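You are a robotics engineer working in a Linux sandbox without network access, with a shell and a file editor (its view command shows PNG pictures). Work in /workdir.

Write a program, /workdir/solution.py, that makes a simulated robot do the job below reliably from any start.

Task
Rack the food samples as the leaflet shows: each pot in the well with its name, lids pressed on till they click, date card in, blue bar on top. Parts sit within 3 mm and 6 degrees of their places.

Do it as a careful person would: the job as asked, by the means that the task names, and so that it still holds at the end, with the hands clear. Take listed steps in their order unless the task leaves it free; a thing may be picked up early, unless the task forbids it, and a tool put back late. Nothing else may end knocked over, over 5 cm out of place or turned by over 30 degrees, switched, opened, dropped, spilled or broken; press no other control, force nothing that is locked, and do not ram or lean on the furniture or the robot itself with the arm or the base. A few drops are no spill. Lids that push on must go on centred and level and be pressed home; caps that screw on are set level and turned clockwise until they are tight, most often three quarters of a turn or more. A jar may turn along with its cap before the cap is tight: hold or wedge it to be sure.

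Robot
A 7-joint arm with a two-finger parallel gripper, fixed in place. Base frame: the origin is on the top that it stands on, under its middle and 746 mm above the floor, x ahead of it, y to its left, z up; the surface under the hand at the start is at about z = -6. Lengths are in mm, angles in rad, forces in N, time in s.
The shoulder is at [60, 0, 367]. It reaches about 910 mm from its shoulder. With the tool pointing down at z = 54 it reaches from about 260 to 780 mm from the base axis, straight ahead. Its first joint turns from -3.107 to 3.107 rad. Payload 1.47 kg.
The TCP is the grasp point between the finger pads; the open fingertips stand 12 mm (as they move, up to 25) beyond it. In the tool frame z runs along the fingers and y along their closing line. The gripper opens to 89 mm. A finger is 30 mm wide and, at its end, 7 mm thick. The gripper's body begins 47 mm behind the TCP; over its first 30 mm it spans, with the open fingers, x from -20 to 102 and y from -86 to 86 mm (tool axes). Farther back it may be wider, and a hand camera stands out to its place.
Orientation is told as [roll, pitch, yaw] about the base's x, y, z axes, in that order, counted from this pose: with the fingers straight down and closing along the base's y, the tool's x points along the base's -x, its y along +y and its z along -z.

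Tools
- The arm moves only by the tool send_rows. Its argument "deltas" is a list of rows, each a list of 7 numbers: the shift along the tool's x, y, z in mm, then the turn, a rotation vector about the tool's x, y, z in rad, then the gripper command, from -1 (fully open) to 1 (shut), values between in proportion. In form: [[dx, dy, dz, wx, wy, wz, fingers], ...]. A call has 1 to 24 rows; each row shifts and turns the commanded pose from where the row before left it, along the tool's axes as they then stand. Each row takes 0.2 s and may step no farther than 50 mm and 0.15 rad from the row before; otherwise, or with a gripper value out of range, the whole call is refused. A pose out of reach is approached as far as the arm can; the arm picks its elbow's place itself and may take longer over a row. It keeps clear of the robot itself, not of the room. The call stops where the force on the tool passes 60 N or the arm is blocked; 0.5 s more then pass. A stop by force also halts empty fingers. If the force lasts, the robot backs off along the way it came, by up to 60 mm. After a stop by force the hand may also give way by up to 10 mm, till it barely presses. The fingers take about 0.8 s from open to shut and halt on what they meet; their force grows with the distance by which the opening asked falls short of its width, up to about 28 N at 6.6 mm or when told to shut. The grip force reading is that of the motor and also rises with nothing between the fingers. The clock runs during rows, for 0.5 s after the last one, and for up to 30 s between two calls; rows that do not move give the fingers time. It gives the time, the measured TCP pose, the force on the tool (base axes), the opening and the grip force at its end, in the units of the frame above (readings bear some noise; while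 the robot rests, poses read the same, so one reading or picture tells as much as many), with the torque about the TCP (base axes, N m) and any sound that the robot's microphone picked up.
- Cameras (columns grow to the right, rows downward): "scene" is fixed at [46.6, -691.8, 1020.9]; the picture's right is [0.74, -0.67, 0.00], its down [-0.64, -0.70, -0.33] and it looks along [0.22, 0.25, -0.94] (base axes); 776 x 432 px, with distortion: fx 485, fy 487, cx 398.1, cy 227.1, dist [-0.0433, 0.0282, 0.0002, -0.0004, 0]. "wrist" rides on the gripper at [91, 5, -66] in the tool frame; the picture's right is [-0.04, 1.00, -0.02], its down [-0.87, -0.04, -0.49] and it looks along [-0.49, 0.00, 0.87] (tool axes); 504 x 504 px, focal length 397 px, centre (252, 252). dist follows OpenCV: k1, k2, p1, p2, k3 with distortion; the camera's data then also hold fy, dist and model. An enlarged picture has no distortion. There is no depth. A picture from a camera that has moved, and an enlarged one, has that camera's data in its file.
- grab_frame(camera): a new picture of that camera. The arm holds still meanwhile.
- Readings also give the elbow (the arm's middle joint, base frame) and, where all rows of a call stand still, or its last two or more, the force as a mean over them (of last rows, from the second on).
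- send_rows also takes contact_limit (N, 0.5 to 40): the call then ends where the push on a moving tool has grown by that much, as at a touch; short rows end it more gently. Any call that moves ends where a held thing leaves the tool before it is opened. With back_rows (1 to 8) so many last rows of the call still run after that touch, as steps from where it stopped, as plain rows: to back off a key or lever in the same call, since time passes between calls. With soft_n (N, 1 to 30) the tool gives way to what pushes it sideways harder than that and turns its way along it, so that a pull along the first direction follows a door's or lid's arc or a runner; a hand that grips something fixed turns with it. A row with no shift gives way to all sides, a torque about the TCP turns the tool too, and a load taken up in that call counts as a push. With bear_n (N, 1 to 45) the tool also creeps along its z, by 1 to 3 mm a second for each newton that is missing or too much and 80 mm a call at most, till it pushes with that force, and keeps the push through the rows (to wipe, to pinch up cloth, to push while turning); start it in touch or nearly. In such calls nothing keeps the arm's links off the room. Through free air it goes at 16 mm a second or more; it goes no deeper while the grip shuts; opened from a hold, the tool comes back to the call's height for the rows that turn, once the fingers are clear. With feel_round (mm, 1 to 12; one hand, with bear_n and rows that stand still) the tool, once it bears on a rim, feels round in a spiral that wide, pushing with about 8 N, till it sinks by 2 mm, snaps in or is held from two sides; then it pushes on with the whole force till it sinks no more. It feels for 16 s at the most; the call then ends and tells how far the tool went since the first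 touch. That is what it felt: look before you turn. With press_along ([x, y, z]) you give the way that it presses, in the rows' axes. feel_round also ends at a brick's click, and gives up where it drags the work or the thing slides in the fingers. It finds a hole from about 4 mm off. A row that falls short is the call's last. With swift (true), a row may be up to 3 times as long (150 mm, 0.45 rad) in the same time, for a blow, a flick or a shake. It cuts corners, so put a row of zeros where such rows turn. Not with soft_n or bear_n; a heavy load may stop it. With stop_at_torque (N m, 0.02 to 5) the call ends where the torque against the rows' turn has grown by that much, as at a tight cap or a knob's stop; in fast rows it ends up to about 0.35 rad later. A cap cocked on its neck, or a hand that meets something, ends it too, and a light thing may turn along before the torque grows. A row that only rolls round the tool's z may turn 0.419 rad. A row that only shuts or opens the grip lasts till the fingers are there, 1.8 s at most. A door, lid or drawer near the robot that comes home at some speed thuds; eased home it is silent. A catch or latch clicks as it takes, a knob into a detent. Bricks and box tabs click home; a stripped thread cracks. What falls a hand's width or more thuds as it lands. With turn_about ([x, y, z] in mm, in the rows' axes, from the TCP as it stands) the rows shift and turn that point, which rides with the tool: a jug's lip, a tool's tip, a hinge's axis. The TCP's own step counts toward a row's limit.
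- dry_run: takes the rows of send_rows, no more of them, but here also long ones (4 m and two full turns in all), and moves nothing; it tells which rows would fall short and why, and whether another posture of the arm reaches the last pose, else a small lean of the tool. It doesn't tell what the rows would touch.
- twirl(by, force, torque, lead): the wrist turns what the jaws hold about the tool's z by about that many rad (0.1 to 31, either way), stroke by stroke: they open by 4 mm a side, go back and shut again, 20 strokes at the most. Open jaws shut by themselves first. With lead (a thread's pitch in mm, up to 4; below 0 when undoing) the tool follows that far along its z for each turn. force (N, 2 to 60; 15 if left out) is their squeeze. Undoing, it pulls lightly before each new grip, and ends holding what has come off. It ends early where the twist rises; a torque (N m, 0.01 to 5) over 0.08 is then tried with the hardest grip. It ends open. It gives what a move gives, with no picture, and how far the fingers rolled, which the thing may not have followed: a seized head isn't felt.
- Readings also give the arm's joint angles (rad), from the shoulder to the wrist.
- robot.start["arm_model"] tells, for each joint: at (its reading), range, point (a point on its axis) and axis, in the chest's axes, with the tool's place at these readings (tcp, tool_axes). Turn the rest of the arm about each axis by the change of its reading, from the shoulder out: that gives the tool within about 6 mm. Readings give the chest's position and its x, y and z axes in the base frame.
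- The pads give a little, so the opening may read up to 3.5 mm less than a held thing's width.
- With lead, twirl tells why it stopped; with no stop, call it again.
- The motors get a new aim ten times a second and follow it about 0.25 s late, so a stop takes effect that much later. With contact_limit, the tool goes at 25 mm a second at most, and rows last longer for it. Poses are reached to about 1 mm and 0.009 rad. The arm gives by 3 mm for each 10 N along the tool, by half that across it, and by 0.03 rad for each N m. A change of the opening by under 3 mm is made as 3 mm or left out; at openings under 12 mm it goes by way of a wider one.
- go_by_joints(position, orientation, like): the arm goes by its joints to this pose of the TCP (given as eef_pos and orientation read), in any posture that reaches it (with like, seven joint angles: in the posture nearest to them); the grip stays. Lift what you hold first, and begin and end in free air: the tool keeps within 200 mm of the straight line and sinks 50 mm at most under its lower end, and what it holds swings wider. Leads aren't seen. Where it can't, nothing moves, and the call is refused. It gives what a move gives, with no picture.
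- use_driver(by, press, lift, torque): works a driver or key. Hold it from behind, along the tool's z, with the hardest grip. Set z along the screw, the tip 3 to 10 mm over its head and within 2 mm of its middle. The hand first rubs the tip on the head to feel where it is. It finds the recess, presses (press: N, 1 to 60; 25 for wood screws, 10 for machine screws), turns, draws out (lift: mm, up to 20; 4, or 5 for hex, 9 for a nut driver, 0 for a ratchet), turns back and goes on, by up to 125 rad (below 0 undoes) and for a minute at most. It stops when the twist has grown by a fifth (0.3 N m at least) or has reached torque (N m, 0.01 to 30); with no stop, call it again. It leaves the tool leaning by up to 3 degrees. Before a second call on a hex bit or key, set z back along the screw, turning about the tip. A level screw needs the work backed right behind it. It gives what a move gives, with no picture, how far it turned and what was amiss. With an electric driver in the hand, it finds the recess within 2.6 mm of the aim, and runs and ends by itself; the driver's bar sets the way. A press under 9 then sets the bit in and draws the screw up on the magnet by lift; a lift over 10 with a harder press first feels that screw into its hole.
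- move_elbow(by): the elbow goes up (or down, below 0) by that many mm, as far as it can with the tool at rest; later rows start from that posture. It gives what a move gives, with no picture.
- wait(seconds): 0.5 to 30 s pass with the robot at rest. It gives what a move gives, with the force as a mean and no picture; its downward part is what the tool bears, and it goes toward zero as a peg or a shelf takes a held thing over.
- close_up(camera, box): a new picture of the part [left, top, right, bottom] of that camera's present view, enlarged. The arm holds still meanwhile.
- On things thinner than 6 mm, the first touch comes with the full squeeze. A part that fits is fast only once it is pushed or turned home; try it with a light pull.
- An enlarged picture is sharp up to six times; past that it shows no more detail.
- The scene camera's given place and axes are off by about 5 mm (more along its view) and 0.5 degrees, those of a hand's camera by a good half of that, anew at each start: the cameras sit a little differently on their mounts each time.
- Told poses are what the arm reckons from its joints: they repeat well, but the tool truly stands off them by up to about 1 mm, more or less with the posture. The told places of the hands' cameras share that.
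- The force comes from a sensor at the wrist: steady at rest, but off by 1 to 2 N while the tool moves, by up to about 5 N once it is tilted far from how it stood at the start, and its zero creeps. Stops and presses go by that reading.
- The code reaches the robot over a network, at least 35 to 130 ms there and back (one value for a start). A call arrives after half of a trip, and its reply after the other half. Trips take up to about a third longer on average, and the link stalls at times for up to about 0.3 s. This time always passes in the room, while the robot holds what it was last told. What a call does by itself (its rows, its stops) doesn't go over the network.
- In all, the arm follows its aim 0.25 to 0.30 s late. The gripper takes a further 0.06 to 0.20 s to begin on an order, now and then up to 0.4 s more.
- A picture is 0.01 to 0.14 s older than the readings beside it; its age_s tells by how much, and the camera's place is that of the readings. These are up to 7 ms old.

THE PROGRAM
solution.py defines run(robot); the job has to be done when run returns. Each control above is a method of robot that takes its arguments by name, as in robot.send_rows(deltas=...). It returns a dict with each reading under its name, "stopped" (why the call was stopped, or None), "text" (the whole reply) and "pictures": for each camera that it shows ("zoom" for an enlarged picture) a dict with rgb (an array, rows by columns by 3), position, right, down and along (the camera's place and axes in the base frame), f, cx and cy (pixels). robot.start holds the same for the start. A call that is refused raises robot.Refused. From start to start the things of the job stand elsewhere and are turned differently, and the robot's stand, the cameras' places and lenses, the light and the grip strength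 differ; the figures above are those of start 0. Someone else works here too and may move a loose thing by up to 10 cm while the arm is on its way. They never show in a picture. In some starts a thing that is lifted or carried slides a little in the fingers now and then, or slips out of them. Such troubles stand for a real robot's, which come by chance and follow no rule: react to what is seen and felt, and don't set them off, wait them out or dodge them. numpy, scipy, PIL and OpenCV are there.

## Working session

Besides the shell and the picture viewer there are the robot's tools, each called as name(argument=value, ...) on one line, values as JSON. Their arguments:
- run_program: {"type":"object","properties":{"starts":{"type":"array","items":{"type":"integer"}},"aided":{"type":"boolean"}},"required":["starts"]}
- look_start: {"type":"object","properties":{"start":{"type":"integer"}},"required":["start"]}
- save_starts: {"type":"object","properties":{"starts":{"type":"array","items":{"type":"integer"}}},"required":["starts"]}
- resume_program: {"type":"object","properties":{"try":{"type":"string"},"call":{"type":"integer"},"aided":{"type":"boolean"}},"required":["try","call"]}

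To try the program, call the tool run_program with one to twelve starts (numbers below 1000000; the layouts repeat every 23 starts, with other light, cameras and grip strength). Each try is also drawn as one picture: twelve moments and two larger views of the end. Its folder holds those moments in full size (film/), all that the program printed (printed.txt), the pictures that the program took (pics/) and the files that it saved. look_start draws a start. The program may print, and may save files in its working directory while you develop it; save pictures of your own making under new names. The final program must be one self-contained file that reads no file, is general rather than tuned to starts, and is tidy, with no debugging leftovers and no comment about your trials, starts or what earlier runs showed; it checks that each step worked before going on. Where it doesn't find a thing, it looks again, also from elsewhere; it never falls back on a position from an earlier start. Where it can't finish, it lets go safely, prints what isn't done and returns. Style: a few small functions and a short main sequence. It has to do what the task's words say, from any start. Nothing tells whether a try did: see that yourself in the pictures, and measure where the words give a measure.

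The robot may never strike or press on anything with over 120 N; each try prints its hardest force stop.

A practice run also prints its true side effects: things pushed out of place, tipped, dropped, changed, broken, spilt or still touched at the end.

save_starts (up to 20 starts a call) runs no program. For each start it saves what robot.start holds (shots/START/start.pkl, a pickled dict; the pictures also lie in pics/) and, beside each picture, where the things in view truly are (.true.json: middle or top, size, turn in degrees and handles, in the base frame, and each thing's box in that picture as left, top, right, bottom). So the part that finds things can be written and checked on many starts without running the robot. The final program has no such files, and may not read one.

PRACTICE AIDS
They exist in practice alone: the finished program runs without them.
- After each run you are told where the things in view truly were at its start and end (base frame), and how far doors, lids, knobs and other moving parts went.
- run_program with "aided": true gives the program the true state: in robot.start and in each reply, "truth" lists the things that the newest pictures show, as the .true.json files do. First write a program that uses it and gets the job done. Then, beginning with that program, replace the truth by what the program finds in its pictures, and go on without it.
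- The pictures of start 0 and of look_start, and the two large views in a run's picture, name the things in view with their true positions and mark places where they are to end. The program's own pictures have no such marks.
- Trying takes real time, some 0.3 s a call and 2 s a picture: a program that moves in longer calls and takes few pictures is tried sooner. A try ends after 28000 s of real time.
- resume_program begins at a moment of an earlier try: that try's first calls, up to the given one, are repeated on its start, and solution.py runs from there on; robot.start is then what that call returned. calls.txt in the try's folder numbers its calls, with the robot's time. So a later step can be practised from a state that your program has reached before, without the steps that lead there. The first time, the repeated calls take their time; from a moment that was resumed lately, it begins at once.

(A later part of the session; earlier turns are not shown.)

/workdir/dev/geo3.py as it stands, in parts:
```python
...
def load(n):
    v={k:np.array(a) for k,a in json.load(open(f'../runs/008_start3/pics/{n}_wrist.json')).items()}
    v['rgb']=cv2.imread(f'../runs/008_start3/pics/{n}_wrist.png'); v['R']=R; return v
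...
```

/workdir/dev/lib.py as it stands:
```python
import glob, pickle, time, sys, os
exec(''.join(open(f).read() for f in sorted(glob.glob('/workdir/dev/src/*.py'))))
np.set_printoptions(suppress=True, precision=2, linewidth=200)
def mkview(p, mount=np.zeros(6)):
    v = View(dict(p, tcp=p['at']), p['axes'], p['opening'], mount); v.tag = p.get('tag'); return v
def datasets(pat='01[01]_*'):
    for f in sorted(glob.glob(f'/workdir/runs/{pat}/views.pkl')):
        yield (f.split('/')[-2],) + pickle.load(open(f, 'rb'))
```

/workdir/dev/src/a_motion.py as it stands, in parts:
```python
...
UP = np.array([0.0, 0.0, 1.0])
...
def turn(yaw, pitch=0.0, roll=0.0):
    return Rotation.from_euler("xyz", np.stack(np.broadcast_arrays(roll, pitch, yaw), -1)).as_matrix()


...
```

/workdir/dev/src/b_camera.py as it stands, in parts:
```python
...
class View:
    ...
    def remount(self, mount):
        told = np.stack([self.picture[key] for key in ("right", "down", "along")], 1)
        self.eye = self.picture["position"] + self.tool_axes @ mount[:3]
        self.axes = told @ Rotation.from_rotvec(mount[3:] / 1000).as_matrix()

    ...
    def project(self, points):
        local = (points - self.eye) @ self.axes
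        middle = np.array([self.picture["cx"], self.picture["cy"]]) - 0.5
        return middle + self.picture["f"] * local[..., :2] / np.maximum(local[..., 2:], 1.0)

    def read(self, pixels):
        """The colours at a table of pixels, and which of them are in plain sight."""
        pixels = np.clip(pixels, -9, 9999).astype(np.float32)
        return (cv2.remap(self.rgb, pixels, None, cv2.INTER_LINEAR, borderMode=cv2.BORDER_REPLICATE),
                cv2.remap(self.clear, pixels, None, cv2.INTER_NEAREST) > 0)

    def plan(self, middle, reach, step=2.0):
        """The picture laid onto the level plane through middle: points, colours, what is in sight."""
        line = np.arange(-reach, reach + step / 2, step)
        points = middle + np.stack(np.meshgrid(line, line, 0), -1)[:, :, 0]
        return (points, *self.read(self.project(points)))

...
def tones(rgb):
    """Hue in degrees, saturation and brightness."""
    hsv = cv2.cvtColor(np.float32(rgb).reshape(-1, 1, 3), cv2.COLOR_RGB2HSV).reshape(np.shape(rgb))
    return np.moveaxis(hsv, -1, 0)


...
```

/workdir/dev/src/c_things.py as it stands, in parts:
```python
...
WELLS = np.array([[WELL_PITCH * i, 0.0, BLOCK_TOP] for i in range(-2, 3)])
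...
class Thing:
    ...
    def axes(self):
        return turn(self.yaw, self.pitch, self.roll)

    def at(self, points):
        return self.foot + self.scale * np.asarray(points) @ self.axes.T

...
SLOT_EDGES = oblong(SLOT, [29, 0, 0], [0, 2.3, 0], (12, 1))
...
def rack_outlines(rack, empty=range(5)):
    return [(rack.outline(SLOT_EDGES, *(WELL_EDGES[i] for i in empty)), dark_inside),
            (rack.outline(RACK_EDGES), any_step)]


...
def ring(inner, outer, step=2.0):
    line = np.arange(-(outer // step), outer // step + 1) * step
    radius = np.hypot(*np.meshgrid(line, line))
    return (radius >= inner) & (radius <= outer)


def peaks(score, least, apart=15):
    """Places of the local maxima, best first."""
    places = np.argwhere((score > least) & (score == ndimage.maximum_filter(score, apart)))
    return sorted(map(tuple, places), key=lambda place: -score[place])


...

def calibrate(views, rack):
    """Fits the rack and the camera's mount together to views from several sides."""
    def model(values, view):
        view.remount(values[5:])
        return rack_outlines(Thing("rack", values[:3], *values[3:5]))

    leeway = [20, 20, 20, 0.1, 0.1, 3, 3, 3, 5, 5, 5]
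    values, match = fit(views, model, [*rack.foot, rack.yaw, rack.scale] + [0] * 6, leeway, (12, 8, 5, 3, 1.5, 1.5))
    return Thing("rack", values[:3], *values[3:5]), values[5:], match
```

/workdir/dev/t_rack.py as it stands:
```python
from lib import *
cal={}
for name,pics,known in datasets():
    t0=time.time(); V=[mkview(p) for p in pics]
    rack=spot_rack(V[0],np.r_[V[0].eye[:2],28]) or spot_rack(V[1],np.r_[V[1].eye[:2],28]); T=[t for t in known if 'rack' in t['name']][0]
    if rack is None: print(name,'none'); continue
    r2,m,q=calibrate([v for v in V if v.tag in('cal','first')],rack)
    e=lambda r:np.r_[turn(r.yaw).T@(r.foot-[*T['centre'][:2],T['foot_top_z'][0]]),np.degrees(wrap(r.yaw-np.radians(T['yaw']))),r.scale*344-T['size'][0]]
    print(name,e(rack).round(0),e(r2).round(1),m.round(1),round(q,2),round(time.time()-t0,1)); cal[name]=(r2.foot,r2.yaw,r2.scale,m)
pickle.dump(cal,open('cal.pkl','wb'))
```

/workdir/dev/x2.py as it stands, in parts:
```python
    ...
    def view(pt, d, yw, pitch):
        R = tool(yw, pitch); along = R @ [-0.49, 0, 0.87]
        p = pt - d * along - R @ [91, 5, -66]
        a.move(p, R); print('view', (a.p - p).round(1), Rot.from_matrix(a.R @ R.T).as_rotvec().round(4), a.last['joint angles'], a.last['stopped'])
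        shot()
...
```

View /workdir/dev/m.png

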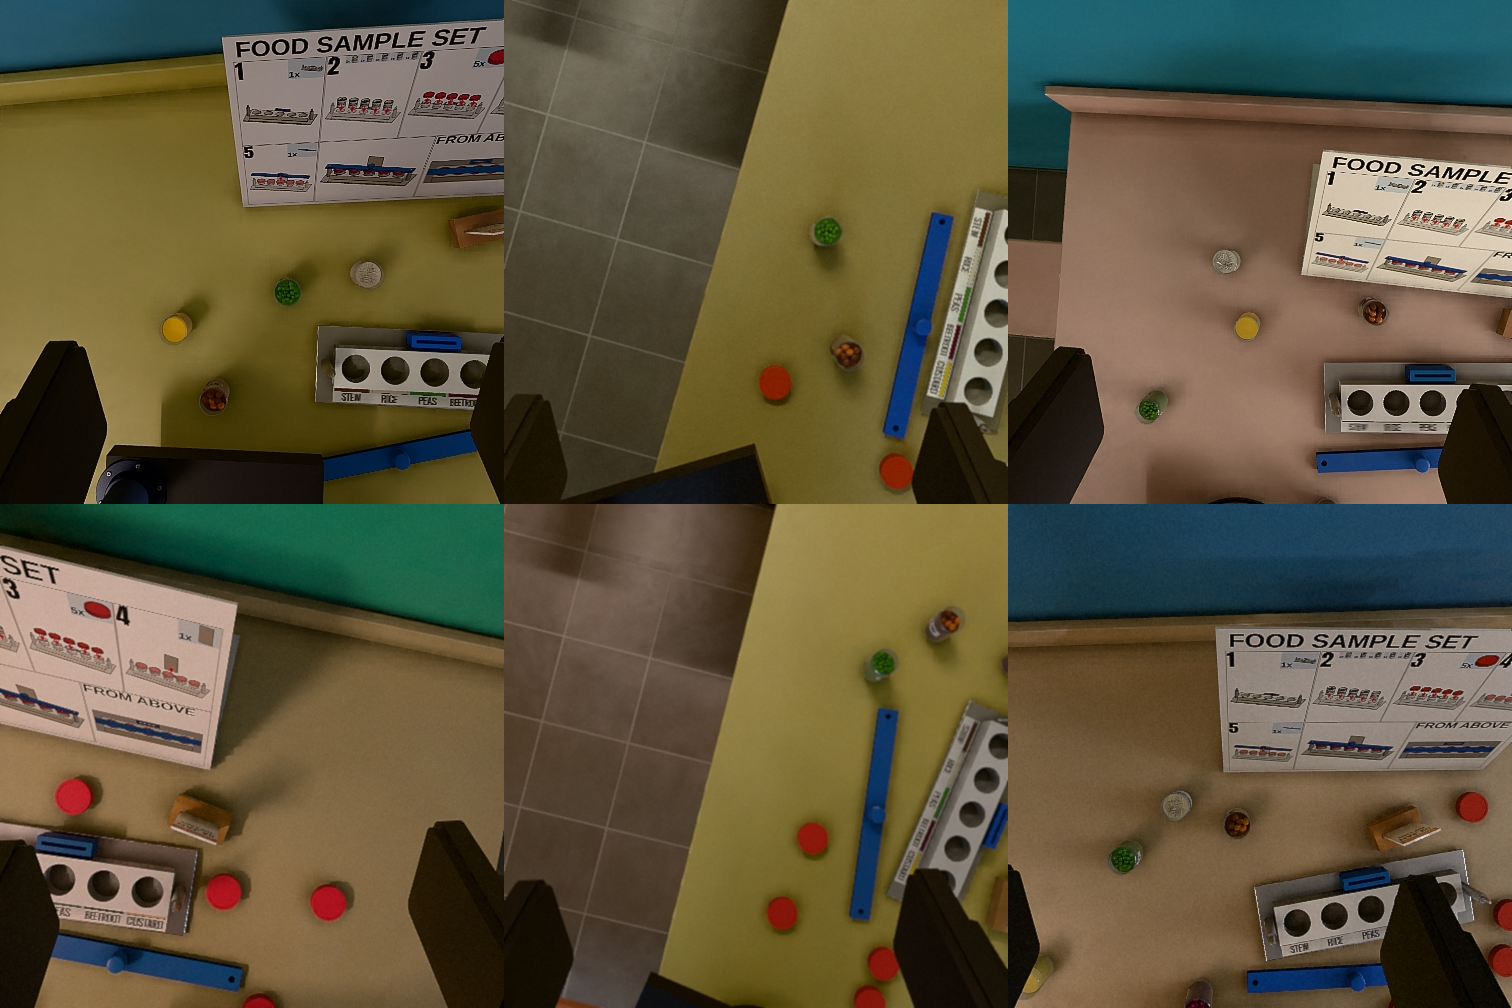

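```bash
cd /workdir/dev && sed -i 's/rack=spot_rack(V\[0\],np.r_\[V\[0\].eye\[:2\],28\]);/rack=spot_rack(V[0],np.r_[V[0].eye[:2],28]) or spot_rack(V[1],np.r_[V[1].eye[:2],28]);/' t_rack.py && python3 t_rack.py && cat > v1.py <<'E'
from lib import *
rows=[]
for name,pics,known in datasets():
    if name in sys.argv[2:]:
        ims=[cv2.resize(p['rgb'],(320,320),interpolation=cv2.INTER_AREA) for p in pics if p['tag']==sys.argv[1]]
        rows.append(np.hstack(ims))
cv2.imwrite('m.png',np.vstack(rows)[...,::-1])
E
python3 v1.py survey 010_start15 010_start21 011_start18 011_start6
```

```text
010_start12 [-0.  1. -2.  0. -5.] [-0.3  2.4  0.1  0.5  2.2] [ 2.6 -2.  -3.7 -2.1 -0.1  0.5] 0.99 0.7
010_start15 [-0. -9. -3.  1. -5.] [ -6.2  -5.1 -11.7   1.1   7.2] [  3.5  -1.7   3.    4.6  -1.7 -10.5] 0.63 1.1
010_start16 [-3.  7. -1. -0. -3.] [ 0.6  1.9  0.1 -0.   0.6] [ 1.6  2.8 -2.7 -0.2  5.1  0.9] 0.98 0.5
010_start21 [-2.  1. -2. -0. -9.] [-0.7  1.7 -1.1  0.  -0.3] [ 1.3  2.9  0.3 -0.7 -3.  -1.4] 0.99 0.5
011_start0 [-7. -5. -0.  0. -7.] [ 0.2  1.8  0.1 -0.3 -0.2] [ 4.  -0.8 -0.8  3.5 -6.   7. ] 0.96 0.6
011_start10 [ 2.  1.  4. -0. -8.] [-0.1  2.6  0.1 -0.  -0.3] [ 0.7 -1.5 -3.1 -3.5  1.5 -3.7] 0.99 0.5
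011_start14 [ 1.  6.  0.  1. -6.] [ 0.1  1.3 -0.8  0.1 -1. ] [-2.   1.5  0.2 -4.7  3.4 -0.4] 0.99 0.7
011_start18 [-5. -2. -6.  0.  1.] [-0.2  2.  -0.1  0.4 -0.2] [-0.2  1.1  4.  -5.7  3.3  2.8] 0.99 0.6
011_start2 [-5.  1. -1. -1. -6.] [-0.2  1.4 -0.6 -0.3  0.6] [ 3.9  1.4 -3.8  2.5 -0.1 -0.7] 0.99 0.6
011_start22 [ 3. -2.  1. -0. -4.] [ 1.2  3.4 -1.7  0.1  1. ] [ 1.8  1.7  1.9  3.   2.2 -3.9] 0.99 0.6
011_start4 [-6. -1. -4. -0. -5.] [ 0.2  2.2 -0.5 -0.4  0.4] [4.2 0.9 3.3 0.3 4.3 5.9] 0.97 0.7
011_start44 [ 1.  6. -3. -0. -3.] [-0.   2.2 -0.6  0.1  0.5] [-1.2  4.3  3.9 -2.1 -0.   2.2] 0.99 0.5
011_start5 [-3. -6. -6.  4. -2.] [-0.6  2.9 -1.2  0.2 -2. ] [ 0.7  2.2  2.  -4.9 -4.2  4. ] 0.98 0.6
011_start6 [ 3. -0. -6. -0.  7.] [ 1.2  2.7  0.6 -0.6  1.4] [-0.7 -1.6 -0.7  0.7  0.6  4.5] 0.97 0.7
011_start8 [  2.  -3.  -2.   0. -11.] [ 0.   2.1 -0.  -0.2 -0.4] [ 2.5  0.  -1.8 -3.5 -5.6  4.2] 0.96 0.6
```

View /workdir/dev/m.png

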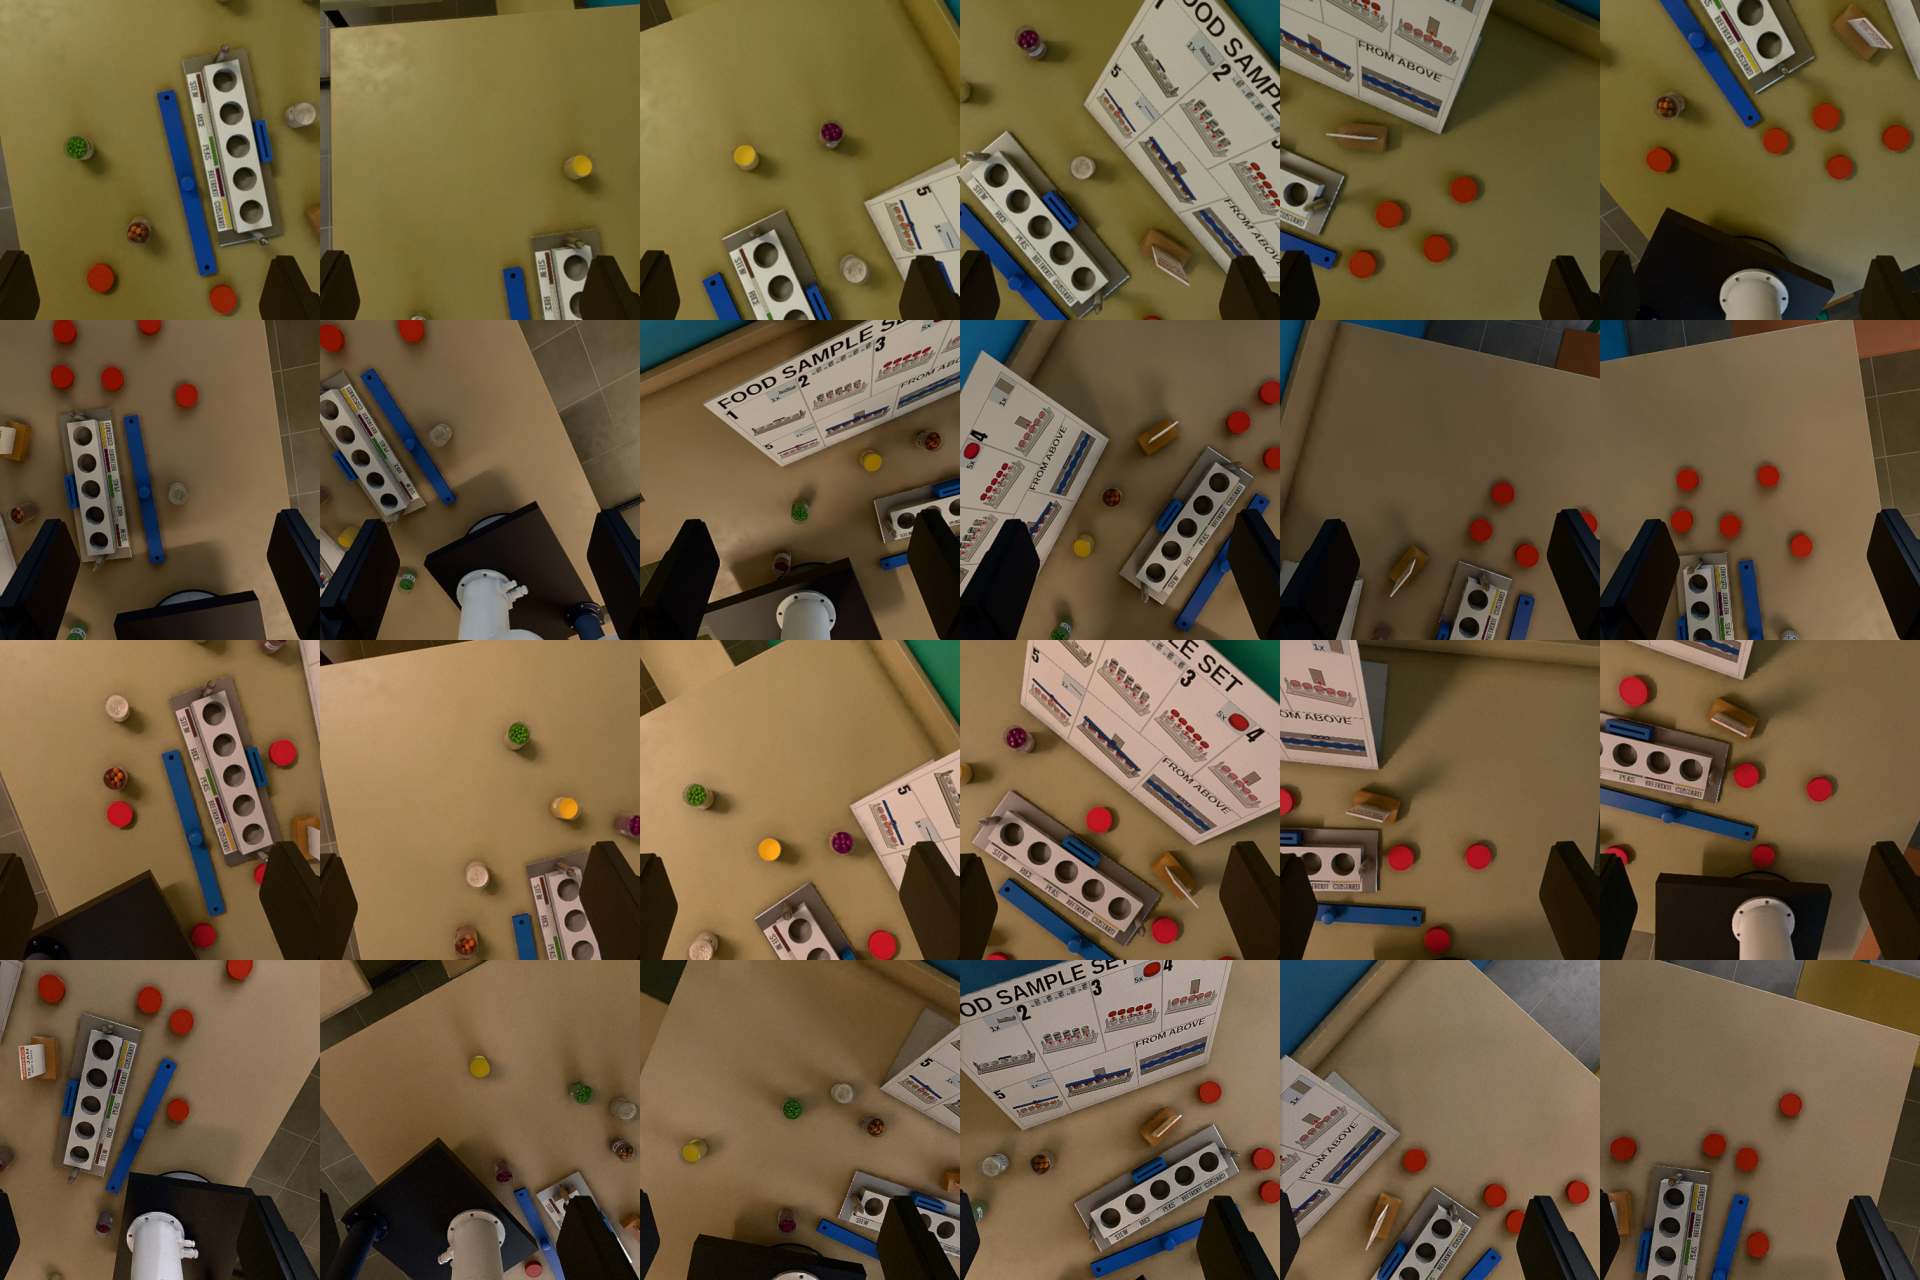

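```bash
cd /workdir/dev && python3 - <<'E'
import re
s=open('src/c_things.py').read()
s=s[:s.index('def calibrate')]+'''def calibrate(views, rack):
    """Fits the rack and the camera's mount together to views from several sides."""
    def model(values, view):
        view.remount(values[5:])
        return rack_outlines(Thing("rack", values[:3], *values[3:5]))

    def wells(values, view):
        return [(model(values, view)[0][0][:, SLOT_EDGES.shape[1]:], dark_inside)]

    leeway = [20, 20, 20, 0.1, 0.1, 3, 3, 3, 5, 5, 5]
    values, _ = fit(views, wells, [*rack.foot, rack.yaw, rack.scale] + [0] * 6, leeway, (14, 10, 6))
    values, match = fit(views, model, [*values[:5]] + [0] * 6, leeway, (6, 4, 3, 1.5, 1.5))
    return Thing("rack", values[:3], *values[3:5]), values[5:], match
'''
open('src/c_things.py','w').write(s)
E
python3 t_rack.py; cat > t_col.py <<'E'
from lib import *
cal=pickle.load(open('cal.pkl','rb'))
S={}
for name,pics,known in datasets():
    foot,yaw,s,m=cal[name]; rack=Thing('rack',foot,yaw,s)
    V=[mkview(p,m) for p in pics]
    pts=rack.at((WELLS[:-1]+WELLS[1:])/2+np.array([[[0,y,0]] for y in (-22,-15,15,22)]))
    ws=[]
    for v in V[:8]:
        c,ok=v.read(v.project(pts))
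        if ok.sum()>8: w=np.median(c[ok],0); ws.append(w/w.mean())
    white=ws[1] if len(ws)>1 else ws[0]
    print(name,white,np.std(ws,0).round(3))
    for v in V:
        if v.tag!='survey': continue
        for t in known:
            n=t['name']
            if 'pot' not in n and 'bar' not in n: continue
            h=13.5 if 'lid' in n else 40 if 'pot' in n else 31
            P,c,ok=v.plan(np.r_[t['centre'][:2],foot[2]+h*s],36)
            r=np.linalg.norm(P[...,:2]-t['centre'][:2],axis=-1)
            if not ok.all(): continue
            c=c/white
            a=c[r<(14 if 'pot' in n else 8)]; b=np.median(c[(r>28)&(r<36)],0)
            h,sa,va=tones(a.mean(0))
            S.setdefault(n,[]).append([(h+60)%360-60,sa,va/b.max(),a.mean(-1).std()/a.mean(),va])
            h,sa,va=tones(b); S.setdefault('table',[]).append([(h+60)%360-60,sa,1,0,va])
for n,a in S.items():
    print(n,len(a)); print(np.percentile(a,[0,5,25,50,75,95,100],axis=0).T)
E
python3 t_col.py
```

```text
010_start12 [-0.  1. -2.  0. -5.] [-0.3  2.4  0.1  0.5  2.3] [ 2.6 -2.  -3.7 -2.1 -0.1  0.5] 0.99 0.8
010_start15 [-0. -9. -3.  1. -5.] [-0.2  1.7 -0.3  0.3 -0.2] [ 4.8  4.9  0.7 -0.9  3.   2.1] 0.99 0.9
010_start16 [-3.  7. -1. -0. -3.] [ 0.6  1.9  0.1 -0.1  0.6] [ 1.6  2.8 -2.7 -0.2  5.1  1. ] 0.98 0.7
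010_start21 [-2.  1. -2. -0. -9.] [-0.7  1.7 -1.1  0.  -0.3] [ 1.3  2.9  0.3 -0.7 -3.  -1.4] 0.99 0.6
011_start0 [-7. -5. -0.  0. -7.] [ 0.2  1.8  0.1 -0.3 -0.2] [ 4.1 -0.8 -0.8  3.5 -5.9  6.9] 0.96 0.6
011_start10 [ 2.  1.  4. -0. -8.] [-0.1  2.6  0.1 -0.  -0.3] [ 0.7 -1.5 -3.1 -3.5  1.5 -3.7] 0.99 0.6
011_start14 [ 1.  6.  0.  1. -6.] [ 0.1  1.3 -0.8  0.1 -1. ] [-2.   1.5  0.2 -4.7  3.4 -0.5] 0.99 0.7
011_start18 [-5. -2. -6.  0.  1.] [-0.2  2.  -0.1  0.4 -0.2] [-0.2  1.1  4.  -5.7  3.3  2.8] 0.99 0.7
011_start2 [-5.  1. -1. -1. -6.] [-0.2  1.4 -0.6 -0.3  0.6] [ 3.9  1.4 -3.8  2.4 -0.1 -0.7] 0.99 0.7
011_start22 [ 3. -2.  1. -0. -4.] [ 1.2  3.4 -1.7  0.1  1. ] [ 1.8  1.7  1.9  3.   2.2 -3.8] 0.99 0.7
011_start4 [-6. -1. -4. -0. -5.] [ 0.2  2.2 -0.4 -0.4  0.4] [4.3 0.9 3.3 0.3 4.2 6. ] 0.97 0.8
011_start44 [ 1.  6. -3. -0. -3.] [-0.   2.2 -0.6  0.1  0.5] [-1.2  4.3  3.9 -2.1 -0.   2.2] 0.99 0.6
011_start5 [-3. -6. -6.  4. -2.] [-0.6  2.9 -1.2  0.2 -2. ] [ 0.7  2.2  2.  -4.8 -4.2  4. ] 0.98 0.6
011_start6 [ 3. -0. -6. -0.  7.] [ 1.2  2.7  0.6 -0.6  1.4] [-0.7 -1.6 -0.7  0.7  0.6  4.5] 0.97 0.7
011_start8 [  2.  -3.  -2.   0. -11.] [ 0.   2.1  0.  -0.2 -0.4] [ 2.5  0.  -1.9 -3.5 -5.6  4.2] 0.96 0.6
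010_start12 [1.08 1.01 0.91] [0. 0. 0.]
010_start15 [1.04 1.03 0.93] [0. 0. 0.]
010_start16 [1.07 1.02 0.91] [0. 0. 0.]
010_start21 [1.09 1.02 0.89] [0.01 0.   0.01]
011_start0 [1.08 0.98 0.94] [0. 0. 0.]
011_start10 [1.15 0.98 0.87] [0. 0. 0.]
011_start14 [1.08 1.   0.92] [0. 0. 0.]
011_start18 [1.15 0.96 0.88] [0. 0. 0.]
011_start2 [1.09 1.02 0.9 ] [0. 0. 0.]
011_start22 [1.06 1.   0.95] [0. 0. 0.]
011_start4 [1.04 1.02 0.94] [0.01 0.   0.01]
011_start44 [1.07 1.05 0.89] [0. 0. 0.]
011_start5 [1.08 0.98 0.94] [0. 0. 0.]
011_start6 [1.07 1.   0.93] [0.   0.   0.01]
011_start8 [1.1  0.99 0.91] [0. 0. 0.]
beetroot sample pot 33
[[-37.41 -35.69 -27.99 -24.92 -15.94  83.82 241.74]
 [  0.07   0.31   0.73   0.81   0.85   0.89   0.91]
 [  0.45   0.49   0.54   0.58   0.62   0.74   0.93]
 [  0.27   0.31   0.36   0.43   0.5    0.73   0.92]
 [ 26.11  27.01  45.06  52.4   62.99  92.58 100.77]]
table 362
[[-55.77  20.13  33.82  45.33  50.51  57.25 295.17]
 [  0.04   0.23   0.32   0.42   0.55   0.72   0.93]
 [  1.     1.     1.     1.     1.     1.     1.  ]
 [  0.     0.     0.     0.     0.     0.     0.  ]
 [ 38.53  62.35  84.35  97.32 114.82 140.6  166.8 ]]
keeper bar 32
[[208.26 209.29 212.89 215.97 218.25 219.77 220.86]
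 [  0.74   0.77   0.85   0.88   0.92   0.98   1.  ]
 [  1.09   1.11   1.2    1.29   1.55   2.01   2.08]
 [  0.02   0.02   0.03   0.04   0.06   0.09   0.1 ]
 [ 91.4   94.04 109.4  120.63 132.31 162.63 175.87]]
stew sample pot 34
[[16.35 17.95 21.26 24.89 26.16 30.02 32.4 ]
 [ 0.61  0.71  0.75  0.83  0.89  0.92  0.94]
 [ 0.49  0.53  0.58  0.7   0.76  0.82  0.83]
 [ 0.34  0.36  0.43  0.45  0.49  0.53  0.58]
 [41.41 44.71 55.32 67.07 75.56 91.62 98.36]]
peas sample pot 30
[[ 90.01  90.24  93.53  94.84  97.98  99.97 102.1 ]
 [  0.54   0.69   0.77   0.85   0.88   0.91   0.93]
 [  0.47   0.48   0.58   0.62   0.67   0.82   0.86]
 [  0.21   0.26   0.31   0.36   0.39   0.46   0.47]
 [ 47.08  49.16  57.47  63.16  69.5   92.28  93.13]]
custard sample pot 32
[[ 42.01  43.88  46.26  48.22  49.59  53.83  53.9 ]
 [  0.65   0.76   0.82   0.91   0.96   0.99   1.  ]
 [  1.13   1.13   1.28   1.45   1.61   2.01   2.21]
 [  0.02   0.02   0.03   0.04   0.05   0.08   0.09]
 [112.88 122.96 133.71 151.07 164.33 204.15 209.9 ]]
rice sample pot 32
[[ 33.4   34.37  40.22  43.33  47.99  51.28  51.86]
 [  0.12   0.13   0.14   0.2    0.22   0.33   0.37]
 [  0.8    0.87   1.     1.11   1.22   1.38   1.42]
 [  0.07   0.08   0.1    0.12   0.14   0.18   0.2 ]
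 [ 59.14  62.84  93.71 113.28 127.62 164.78 179.62]]
pot lid 169
[[ -7.39  -5.44  -0.21   6.19   9.48  14.9   15.85]
 [  0.58   0.77   0.83   0.9    0.98   1.     1.  ]
 [  1.02   1.1    1.26   1.4    1.48   1.63   2.15]
 [  0.01   0.01   0.01   0.02   0.03   0.03   0.09]
 [ 95.73 103.09 116.43 130.81 148.88 196.6  223.49]]
```

```bash
cd /workdir/dev
cat > v2.py <<'E'
from lib import *
cal=pickle.load(open('cal.pkl','rb'))
rows=[]
for name,pics,known in datasets():
    if name not in sys.argv[1:]: continue
    foot,yaw,s,m=cal[name]; ims=[]
    for k in ('stew','rice','peas','beetroot','custard'):
        p=[p for p in pics if p['tag'].startswith(k)]
        if not p: ims.append(np.zeros((360,360,3),np.uint8)); continue
        v=mkview(p[0],m); t=[t for t in known if t['name'].startswith(k)][0]
        c=v.project(np.array(t['centre']))
        ims.append(cv2.resize(cv2.getRectSubPix(p[0]['rgb'],(200,200),tuple(c)),(360,360),interpolation=cv2.INTER_CUBIC))
    rows.append(np.hstack(ims))
cv2.imwrite('m.png',np.clip(np.vstack(rows)[...,::-1]*1.35,0,255).astype(np.uint8))
E
python3 v2.py 010_start15 010_start21 011_start14 011_start6
```

```text
(no output)
```

View /workdir/dev/m.png

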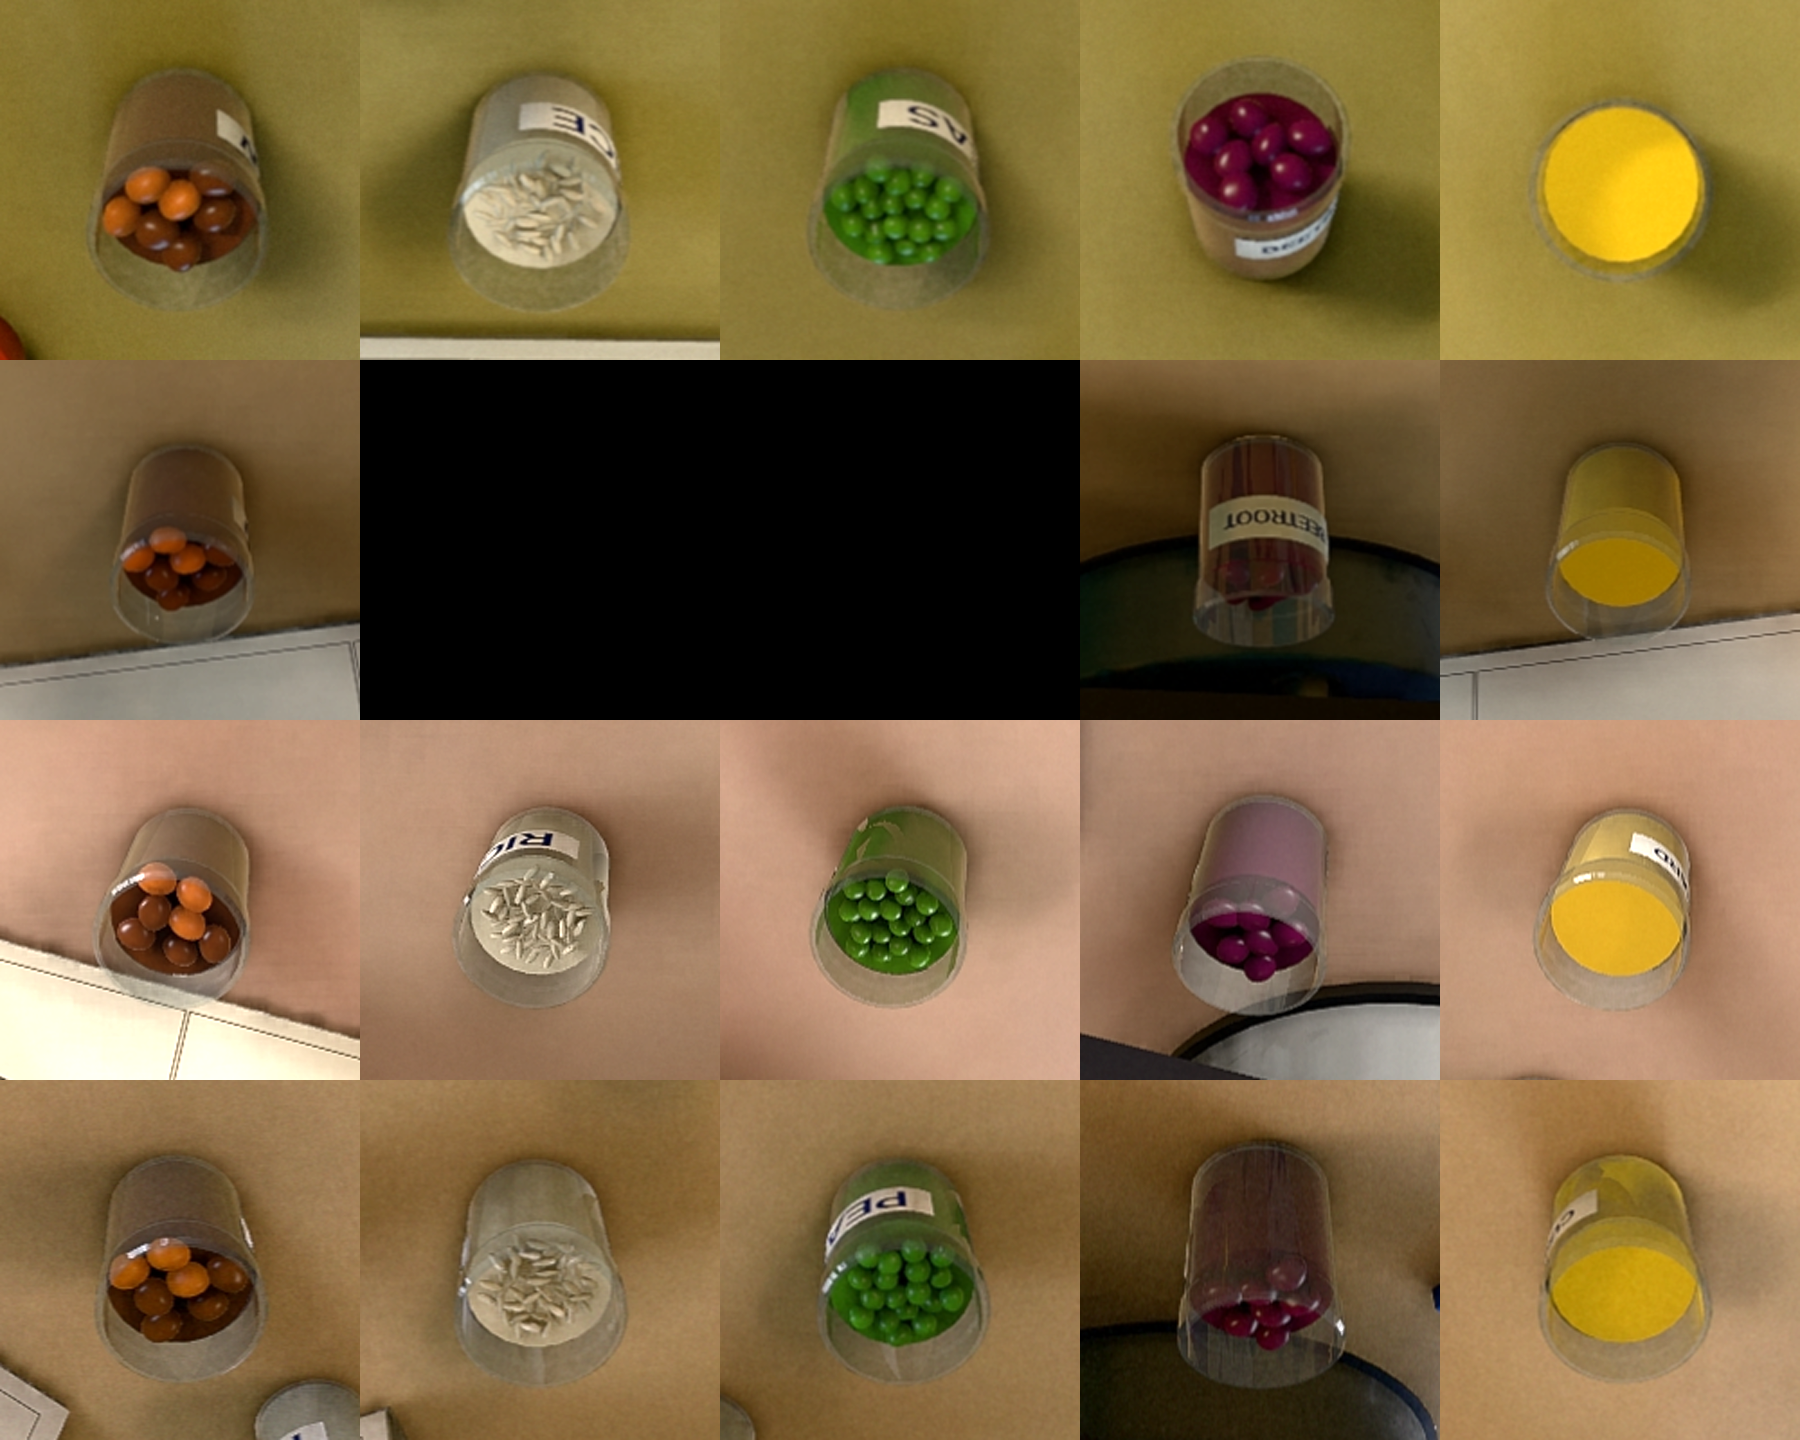

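```bash
cd /workdir/dev && cat > v3.py <<'E'
from lib import *
cal=pickle.load(open('cal.pkl','rb'))
ims=[]
for name,pics,known in datasets():
    foot,yaw,s,m=cal[name]
    k=sys.argv[1]; W=int(sys.argv[2])
    for p in [p for p in pics if k in p['tag']][:int(sys.argv[3])]:
        v=mkview(p,m); t=[t for t in known if k in t['name']][0]
        c=v.project(np.array(t['centre']))
        ims.append(cv2.resize(cv2.getRectSubPix(p['rgb'],(W,W),tuple(c)),(330,330),interpolation=cv2.INTER_CUBIC))
while len(ims)%5: ims.append(ims[0]*0)
cv2.imwrite('m.png',np.clip(np.vstack([np.hstack(ims[i:i+5]) for i in range(0,min(len(ims),15),5)])[...,::-1]*1.25,0,255).astype(np.uint8))
E
python3 v3.py date 280 1; python3 - <<'E'
import sys; sys.path.insert(0,'/workdir/dev')
from lib import *
for name,pics,known in list(datasets())[:15]:
    g=lambda n:[t for t in known if n in t['name']][0]
    c,s=g('date'),g('stand'); d=turn(np.radians(s['yaw'])).T@(np.array(c['centre'])-s['centre'])
    print(name,d,c['yaw']-s['yaw'],c['yaw']-g('rack')['yaw'],{k:v for k,v in c.items() if k not in('name','centre','yaw','box','size')})
print(g('leaf'))
E
```

```text
010_start12 [ 0.24 -3.15 43.  ] 0.0 15.0 {'tilt': 3, 'foot_top_z': [3.0, 105.0]}
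010_start15 [-0.3  -3.15 46.  ] 0.0 18.0 {'tilt': 3, 'foot_top_z': [2.0, 110.0]}
010_start16 [-0.24  3.15 50.  ] 0.0 -2.0 {'tilt': 3, 'foot_top_z': [-3.0, 116.0]}
010_start21 [-0.02 -2.24 45.  ] 0.0 -21.0 {'tilt': 4, 'foot_top_z': [2.0, 107.0]}
011_start0 [ 0.52  2.17 49.  ] 0.0 -24.0 {'tilt': 3, 'foot_top_z': [-2.0, 111.0]}
011_start10 [-0.14  2.23 43.  ] 0.0 -18.0 {'tilt': 3, 'foot_top_z': [-3.0, 100.0]}
011_start14 [ 0.08  3.16 46.  ] 0.0 -18.0 {'tilt': 3, 'foot_top_z': [-2.0, 106.0]}
011_start18 [ 0.09 -3.16 49.  ] 0.0 -12.0 {'tilt': 3, 'foot_top_z': [2.0, 119.0]}
011_start2 [-0.14  2.   49.  ] 0.0 -2.0 {'tilt': 3, 'foot_top_z': [-2.0, 112.0]}
011_start22 [ 0.35  1.97 50.  ] 0.0 10.0 {'tilt': 3, 'foot_top_z': [-5.0, 112.0]}
011_start4 [-0.47 -2.96 47.  ] 0.0 6.0 {'tilt': 3, 'foot_top_z': [3.0, 112.0]}
011_start44 [-0.02 -2.24 45.  ] 0.0 -21.0 {'tilt': 4, 'foot_top_z': [2.0, 107.0]}
011_start5 [-0.79  3.06 51.  ] 0.0 4.0 {'tilt': 3, 'foot_top_z': [2.0, 120.0]}
011_start6 [-0.68  3.09 47.  ] 0.0 12.0 {'tilt': 3, 'foot_top_z': [3.0, 115.0]}
011_start8 [ 0.47  3.13 45.  ] 0.0 29.0 {'tilt': 3, 'foot_top_z': [2.0, 107.0]}
{'name': 'leaflet', 'centre': [514.0, -275.0, 125.0], 'size': [400.0, 184.0, 253.0], 'yaw': -81.0, 'tilt': 0, 'foot_top_z': [-1.0, 252.0]}
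```

View /workdir/dev/m.png

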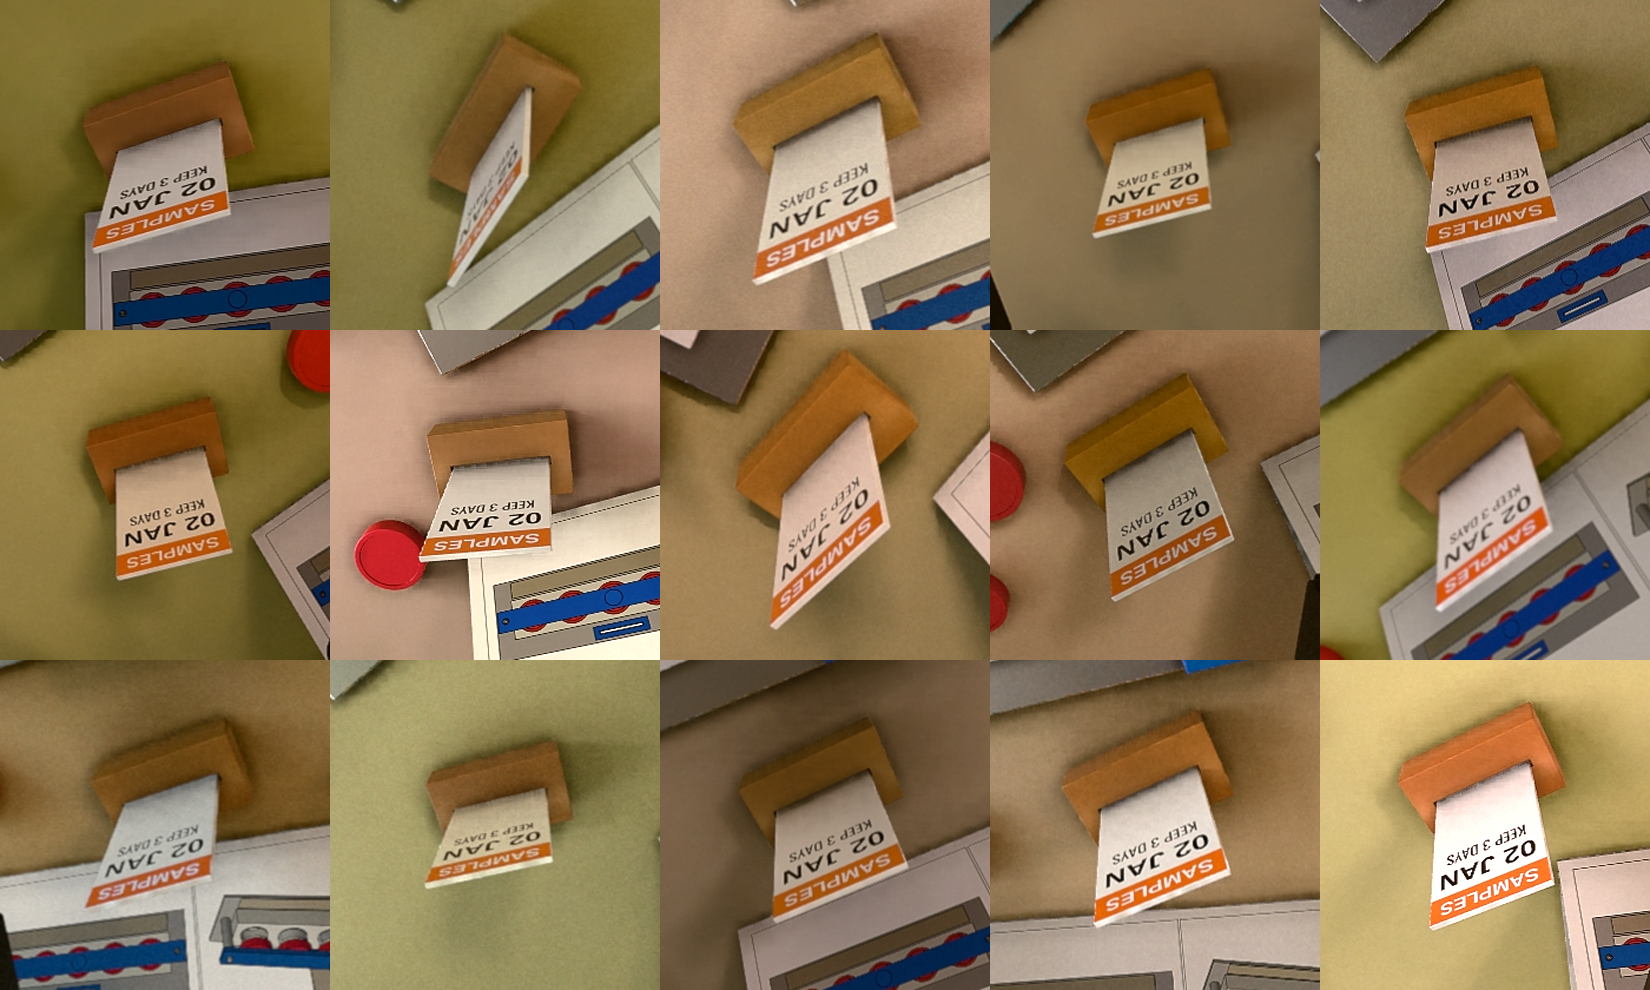

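```bash
cd /workdir/dev && cat > t_det0.py <<'E'
from lib import *
cal=pickle.load(open('cal.pkl','rb'))
def white_of(view,rack):
    pts=rack.at((WELLS[:-1]+WELLS[1:])/2+np.array([[[0,y,0]] for y in (-22,-15,15,22)]))
    w=np.median(view.read(view.project(pts))[0],(0,1)); return w/w.mean()
def roundness(rgb, seen, radius):
    light=np.log(rgb+15)
    slope=np.sum((cv2.Sobel(light,-1,1,0)+1j*cv2.Sobel(light,-1,0,1))**2,-1)
    slope*=seen/(np.abs(slope)+0.15)
    k=ring(radius-2,radius+2); n=len(k)//2; y,x=np.mgrid[-n:n+1,-n:n+1]; K=k*np.exp(2j*np.arctan2(y,x))/k.sum()
    return cv2.filter2D(np.float32(slope.real),-1,K.real)+cv2.filter2D(np.float32(slope.imag),-1,K.imag)
S={}
for name,pics,known in datasets():
    foot,yaw,s,m=cal[name]; rack=Thing('rack',foot,yaw,s)
    V=[mkview(p,m) for p in pics]; white=white_of(V[1],rack)
    for v in V:
        if v.tag!='survey': continue
        v.rgb/=white
        mid=v.eye+v.axes[:,2]*(foot[2]-v.eye[2])/v.axes[2,2]
        for kind,h,R in (('lid',13,24),('sample',41,18)):
            P,c,ok=v.plan(mid+UP*h*s,440)
            ro=roundness(c,ok,R*s)
            for pl in peaks(ro,0.25):
                r=np.linalg.norm(P-P[pl],axis=-1)
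                if not ok[r<R].all(): continue
                a=c[r<14]; b=np.median(c[(r>28)&(r<36)],0); hu,sa,va=tones(a.mean(0))
                t=[t['name'] for t in known if kind in t['name'] and 'pot' in t['name'] and np.linalg.norm(P[pl][:2]-t['centre'][:2])<10]
                S.setdefault(t[0] if t else 'false '+kind,[]).append([ro[pl],(hu+60)%360-60,sa,va/b.max(),a.mean(-1).std()/a.mean()])
        t=[t for t in known if 'stand' in t['name']][0]; st=Thing('s',np.r_[t['centre'][:2],foot[2]],np.radians(t['yaw']),s)
        a,ok=v.read(v.project(st.at([[[x,y,24] for x in(-35,35) for y in (-15,0,15)]])));b,ok2=v.read(v.project(st.at([[[x,y,24] for x in(-55,55) for y in (-35,0,35)]])))
        if ok.all() and ok2.all():
            a=np.median(a[0],0);b=np.median(b[0],0); S.setdefault('stand',[]).append([*tones(a)[:2],np.log(a[0]/a[1]),np.log(b[0]/b[1]),np.log(a[0]/a[1])-np.log(b[0]/b[1])])
for n,a in S.items():
    print(n,len(a)); print(np.percentile(a,[0,5,50,95,100],axis=0).T)
E
time python3 t_det0.py
```

```text
false lid 2768
[[  0.25   0.25   0.3    0.65   0.9 ]
 [-59.6  -15.12  42.25 222.02 299.55]
 [  0.     0.02   0.33   0.9    1.  ]
 [  0.09   0.22   0.96   1.39   8.07]
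 [  0.     0.01   0.17   0.56   2.33]]
false sample 3886
[[  0.25   0.25   0.32   0.79   0.95]
 [-58.81  -6.56  41.8  222.96 299.83]
 [  0.     0.02   0.33   0.92   1.  ]
 [  0.06   0.25   0.97   1.46   7.77]
 [  0.     0.02   0.15   0.53   2.  ]]
beetroot sample pot 35
[[  0.34   0.58   0.84   0.94   0.95]
 [-37.34 -36.16 -25.29 -14.77  -5.92]
 [  0.53   0.59   0.82   0.9    0.91]
 [  0.44   0.45   0.56   0.66   0.68]
 [  0.27   0.32   0.41   0.61   0.9 ]]
custard sample pot 35
[[ 0.59  0.76  0.9   0.97  0.98]
 [41.99 43.98 48.71 53.79 53.9 ]
 [ 0.65  0.74  0.91  1.    1.  ]
 [ 1.1   1.14  1.46  1.93  2.04]
 [ 0.02  0.02  0.04  0.08  0.09]]
stew sample pot 36
[[ 0.59  0.6   0.78  0.89  0.9 ]
 [16.35 18.27 24.72 30.04 32.36]
 [ 0.65  0.69  0.84  0.93  0.94]
 [ 0.5   0.54  0.7   0.86  1.01]
 [ 0.33  0.36  0.45  0.56  0.59]]
peas sample pot 37
[[  0.71   0.71   0.8    0.91   0.94]
 [ 89.91  90.49  94.97 101.79 102.49]
 [  0.52   0.6    0.84   0.9    0.93]
 [  0.41   0.47   0.61   0.86   0.88]
 [  0.21   0.25   0.35   0.47   0.59]]
rice sample pot 41
[[ 0.4   0.5   0.69  0.85  0.86]
 [33.35 34.56 43.8  51.46 52.77]
 [ 0.12  0.13  0.19  0.33  0.38]
 [ 0.8   0.88  1.12  1.4   1.47]
 [ 0.07  0.09  0.11  0.17  0.2 ]]
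pot lid 202
[[ 0.65  0.88  0.95  0.97  0.98]
 [-7.55 -5.6   6.66 14.96 15.85]
 [ 0.58  0.77  0.89  1.    1.  ]
 [ 1.03  1.08  1.4   1.64  2.18]
 [ 0.01  0.01  0.02  0.04  0.1 ]]
stand 37
[[23.86 28.07 34.93 40.09 40.3 ]
 [ 0.58  0.6   0.74  0.91  0.93]
 [ 0.26  0.29  0.36  0.48  0.51]
 [ 0.01  0.02  0.13  0.25  0.26]
 [ 0.09  0.12  0.22  0.46  0.48]]
real	0m42.645s
user	0m42.532s
sys	0m0.518s
```

```bash
cd /workdir/dev && python3 - <<'E'
import sys; sys.path.insert(0,'/workdir/dev')
from lib import *
D={n:(p,k) for n,p,k in datasets()}
a=[p for p in D['011_start14'][0] if 'bar' in p['tag']][0]['rgb']
b=[p for p in D['011_start14'][0] if 'cal' in p['tag']][2]['rgb']
c=[p for p in D['011_start8'][0] if 'cal' in p['tag']][1]['rgb']
ims=[a[...,::-1],b[...,::-1],c[...,::-1]]
fs=sorted(glob.glob('/workdir/runs/008_start3/pics/*wrist.png')); print(fs)
ims+=[cv2.imread(f) for f in fs if f.split('/')[-1][:3] in ('030','032','054','056')][:3]
while len(ims)<6: ims.append(ims[0]*0)
cv2.imwrite('m.png',np.vstack([np.hstack(ims[:3]),np.hstack(ims[3:6])]))
E
```

```text
['/workdir/runs/008_start3/pics/000_wrist.png', '/workdir/runs/008_start3/pics/023_wrist.png', '/workdir/runs/008_start3/pics/030_wrist.png', '/workdir/runs/008_start3/pics/032_wrist.png', '/workdir/runs/008_start3/pics/038_wrist.png', '/workdir/runs/008_start3/pics/043_wrist.png', '/workdir/runs/008_start3/pics/054_wrist.png', '/workdir/runs/008_start3/pics/056_wrist.png', '/workdir/runs/008_start3/pics/075_wrist.png']
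```

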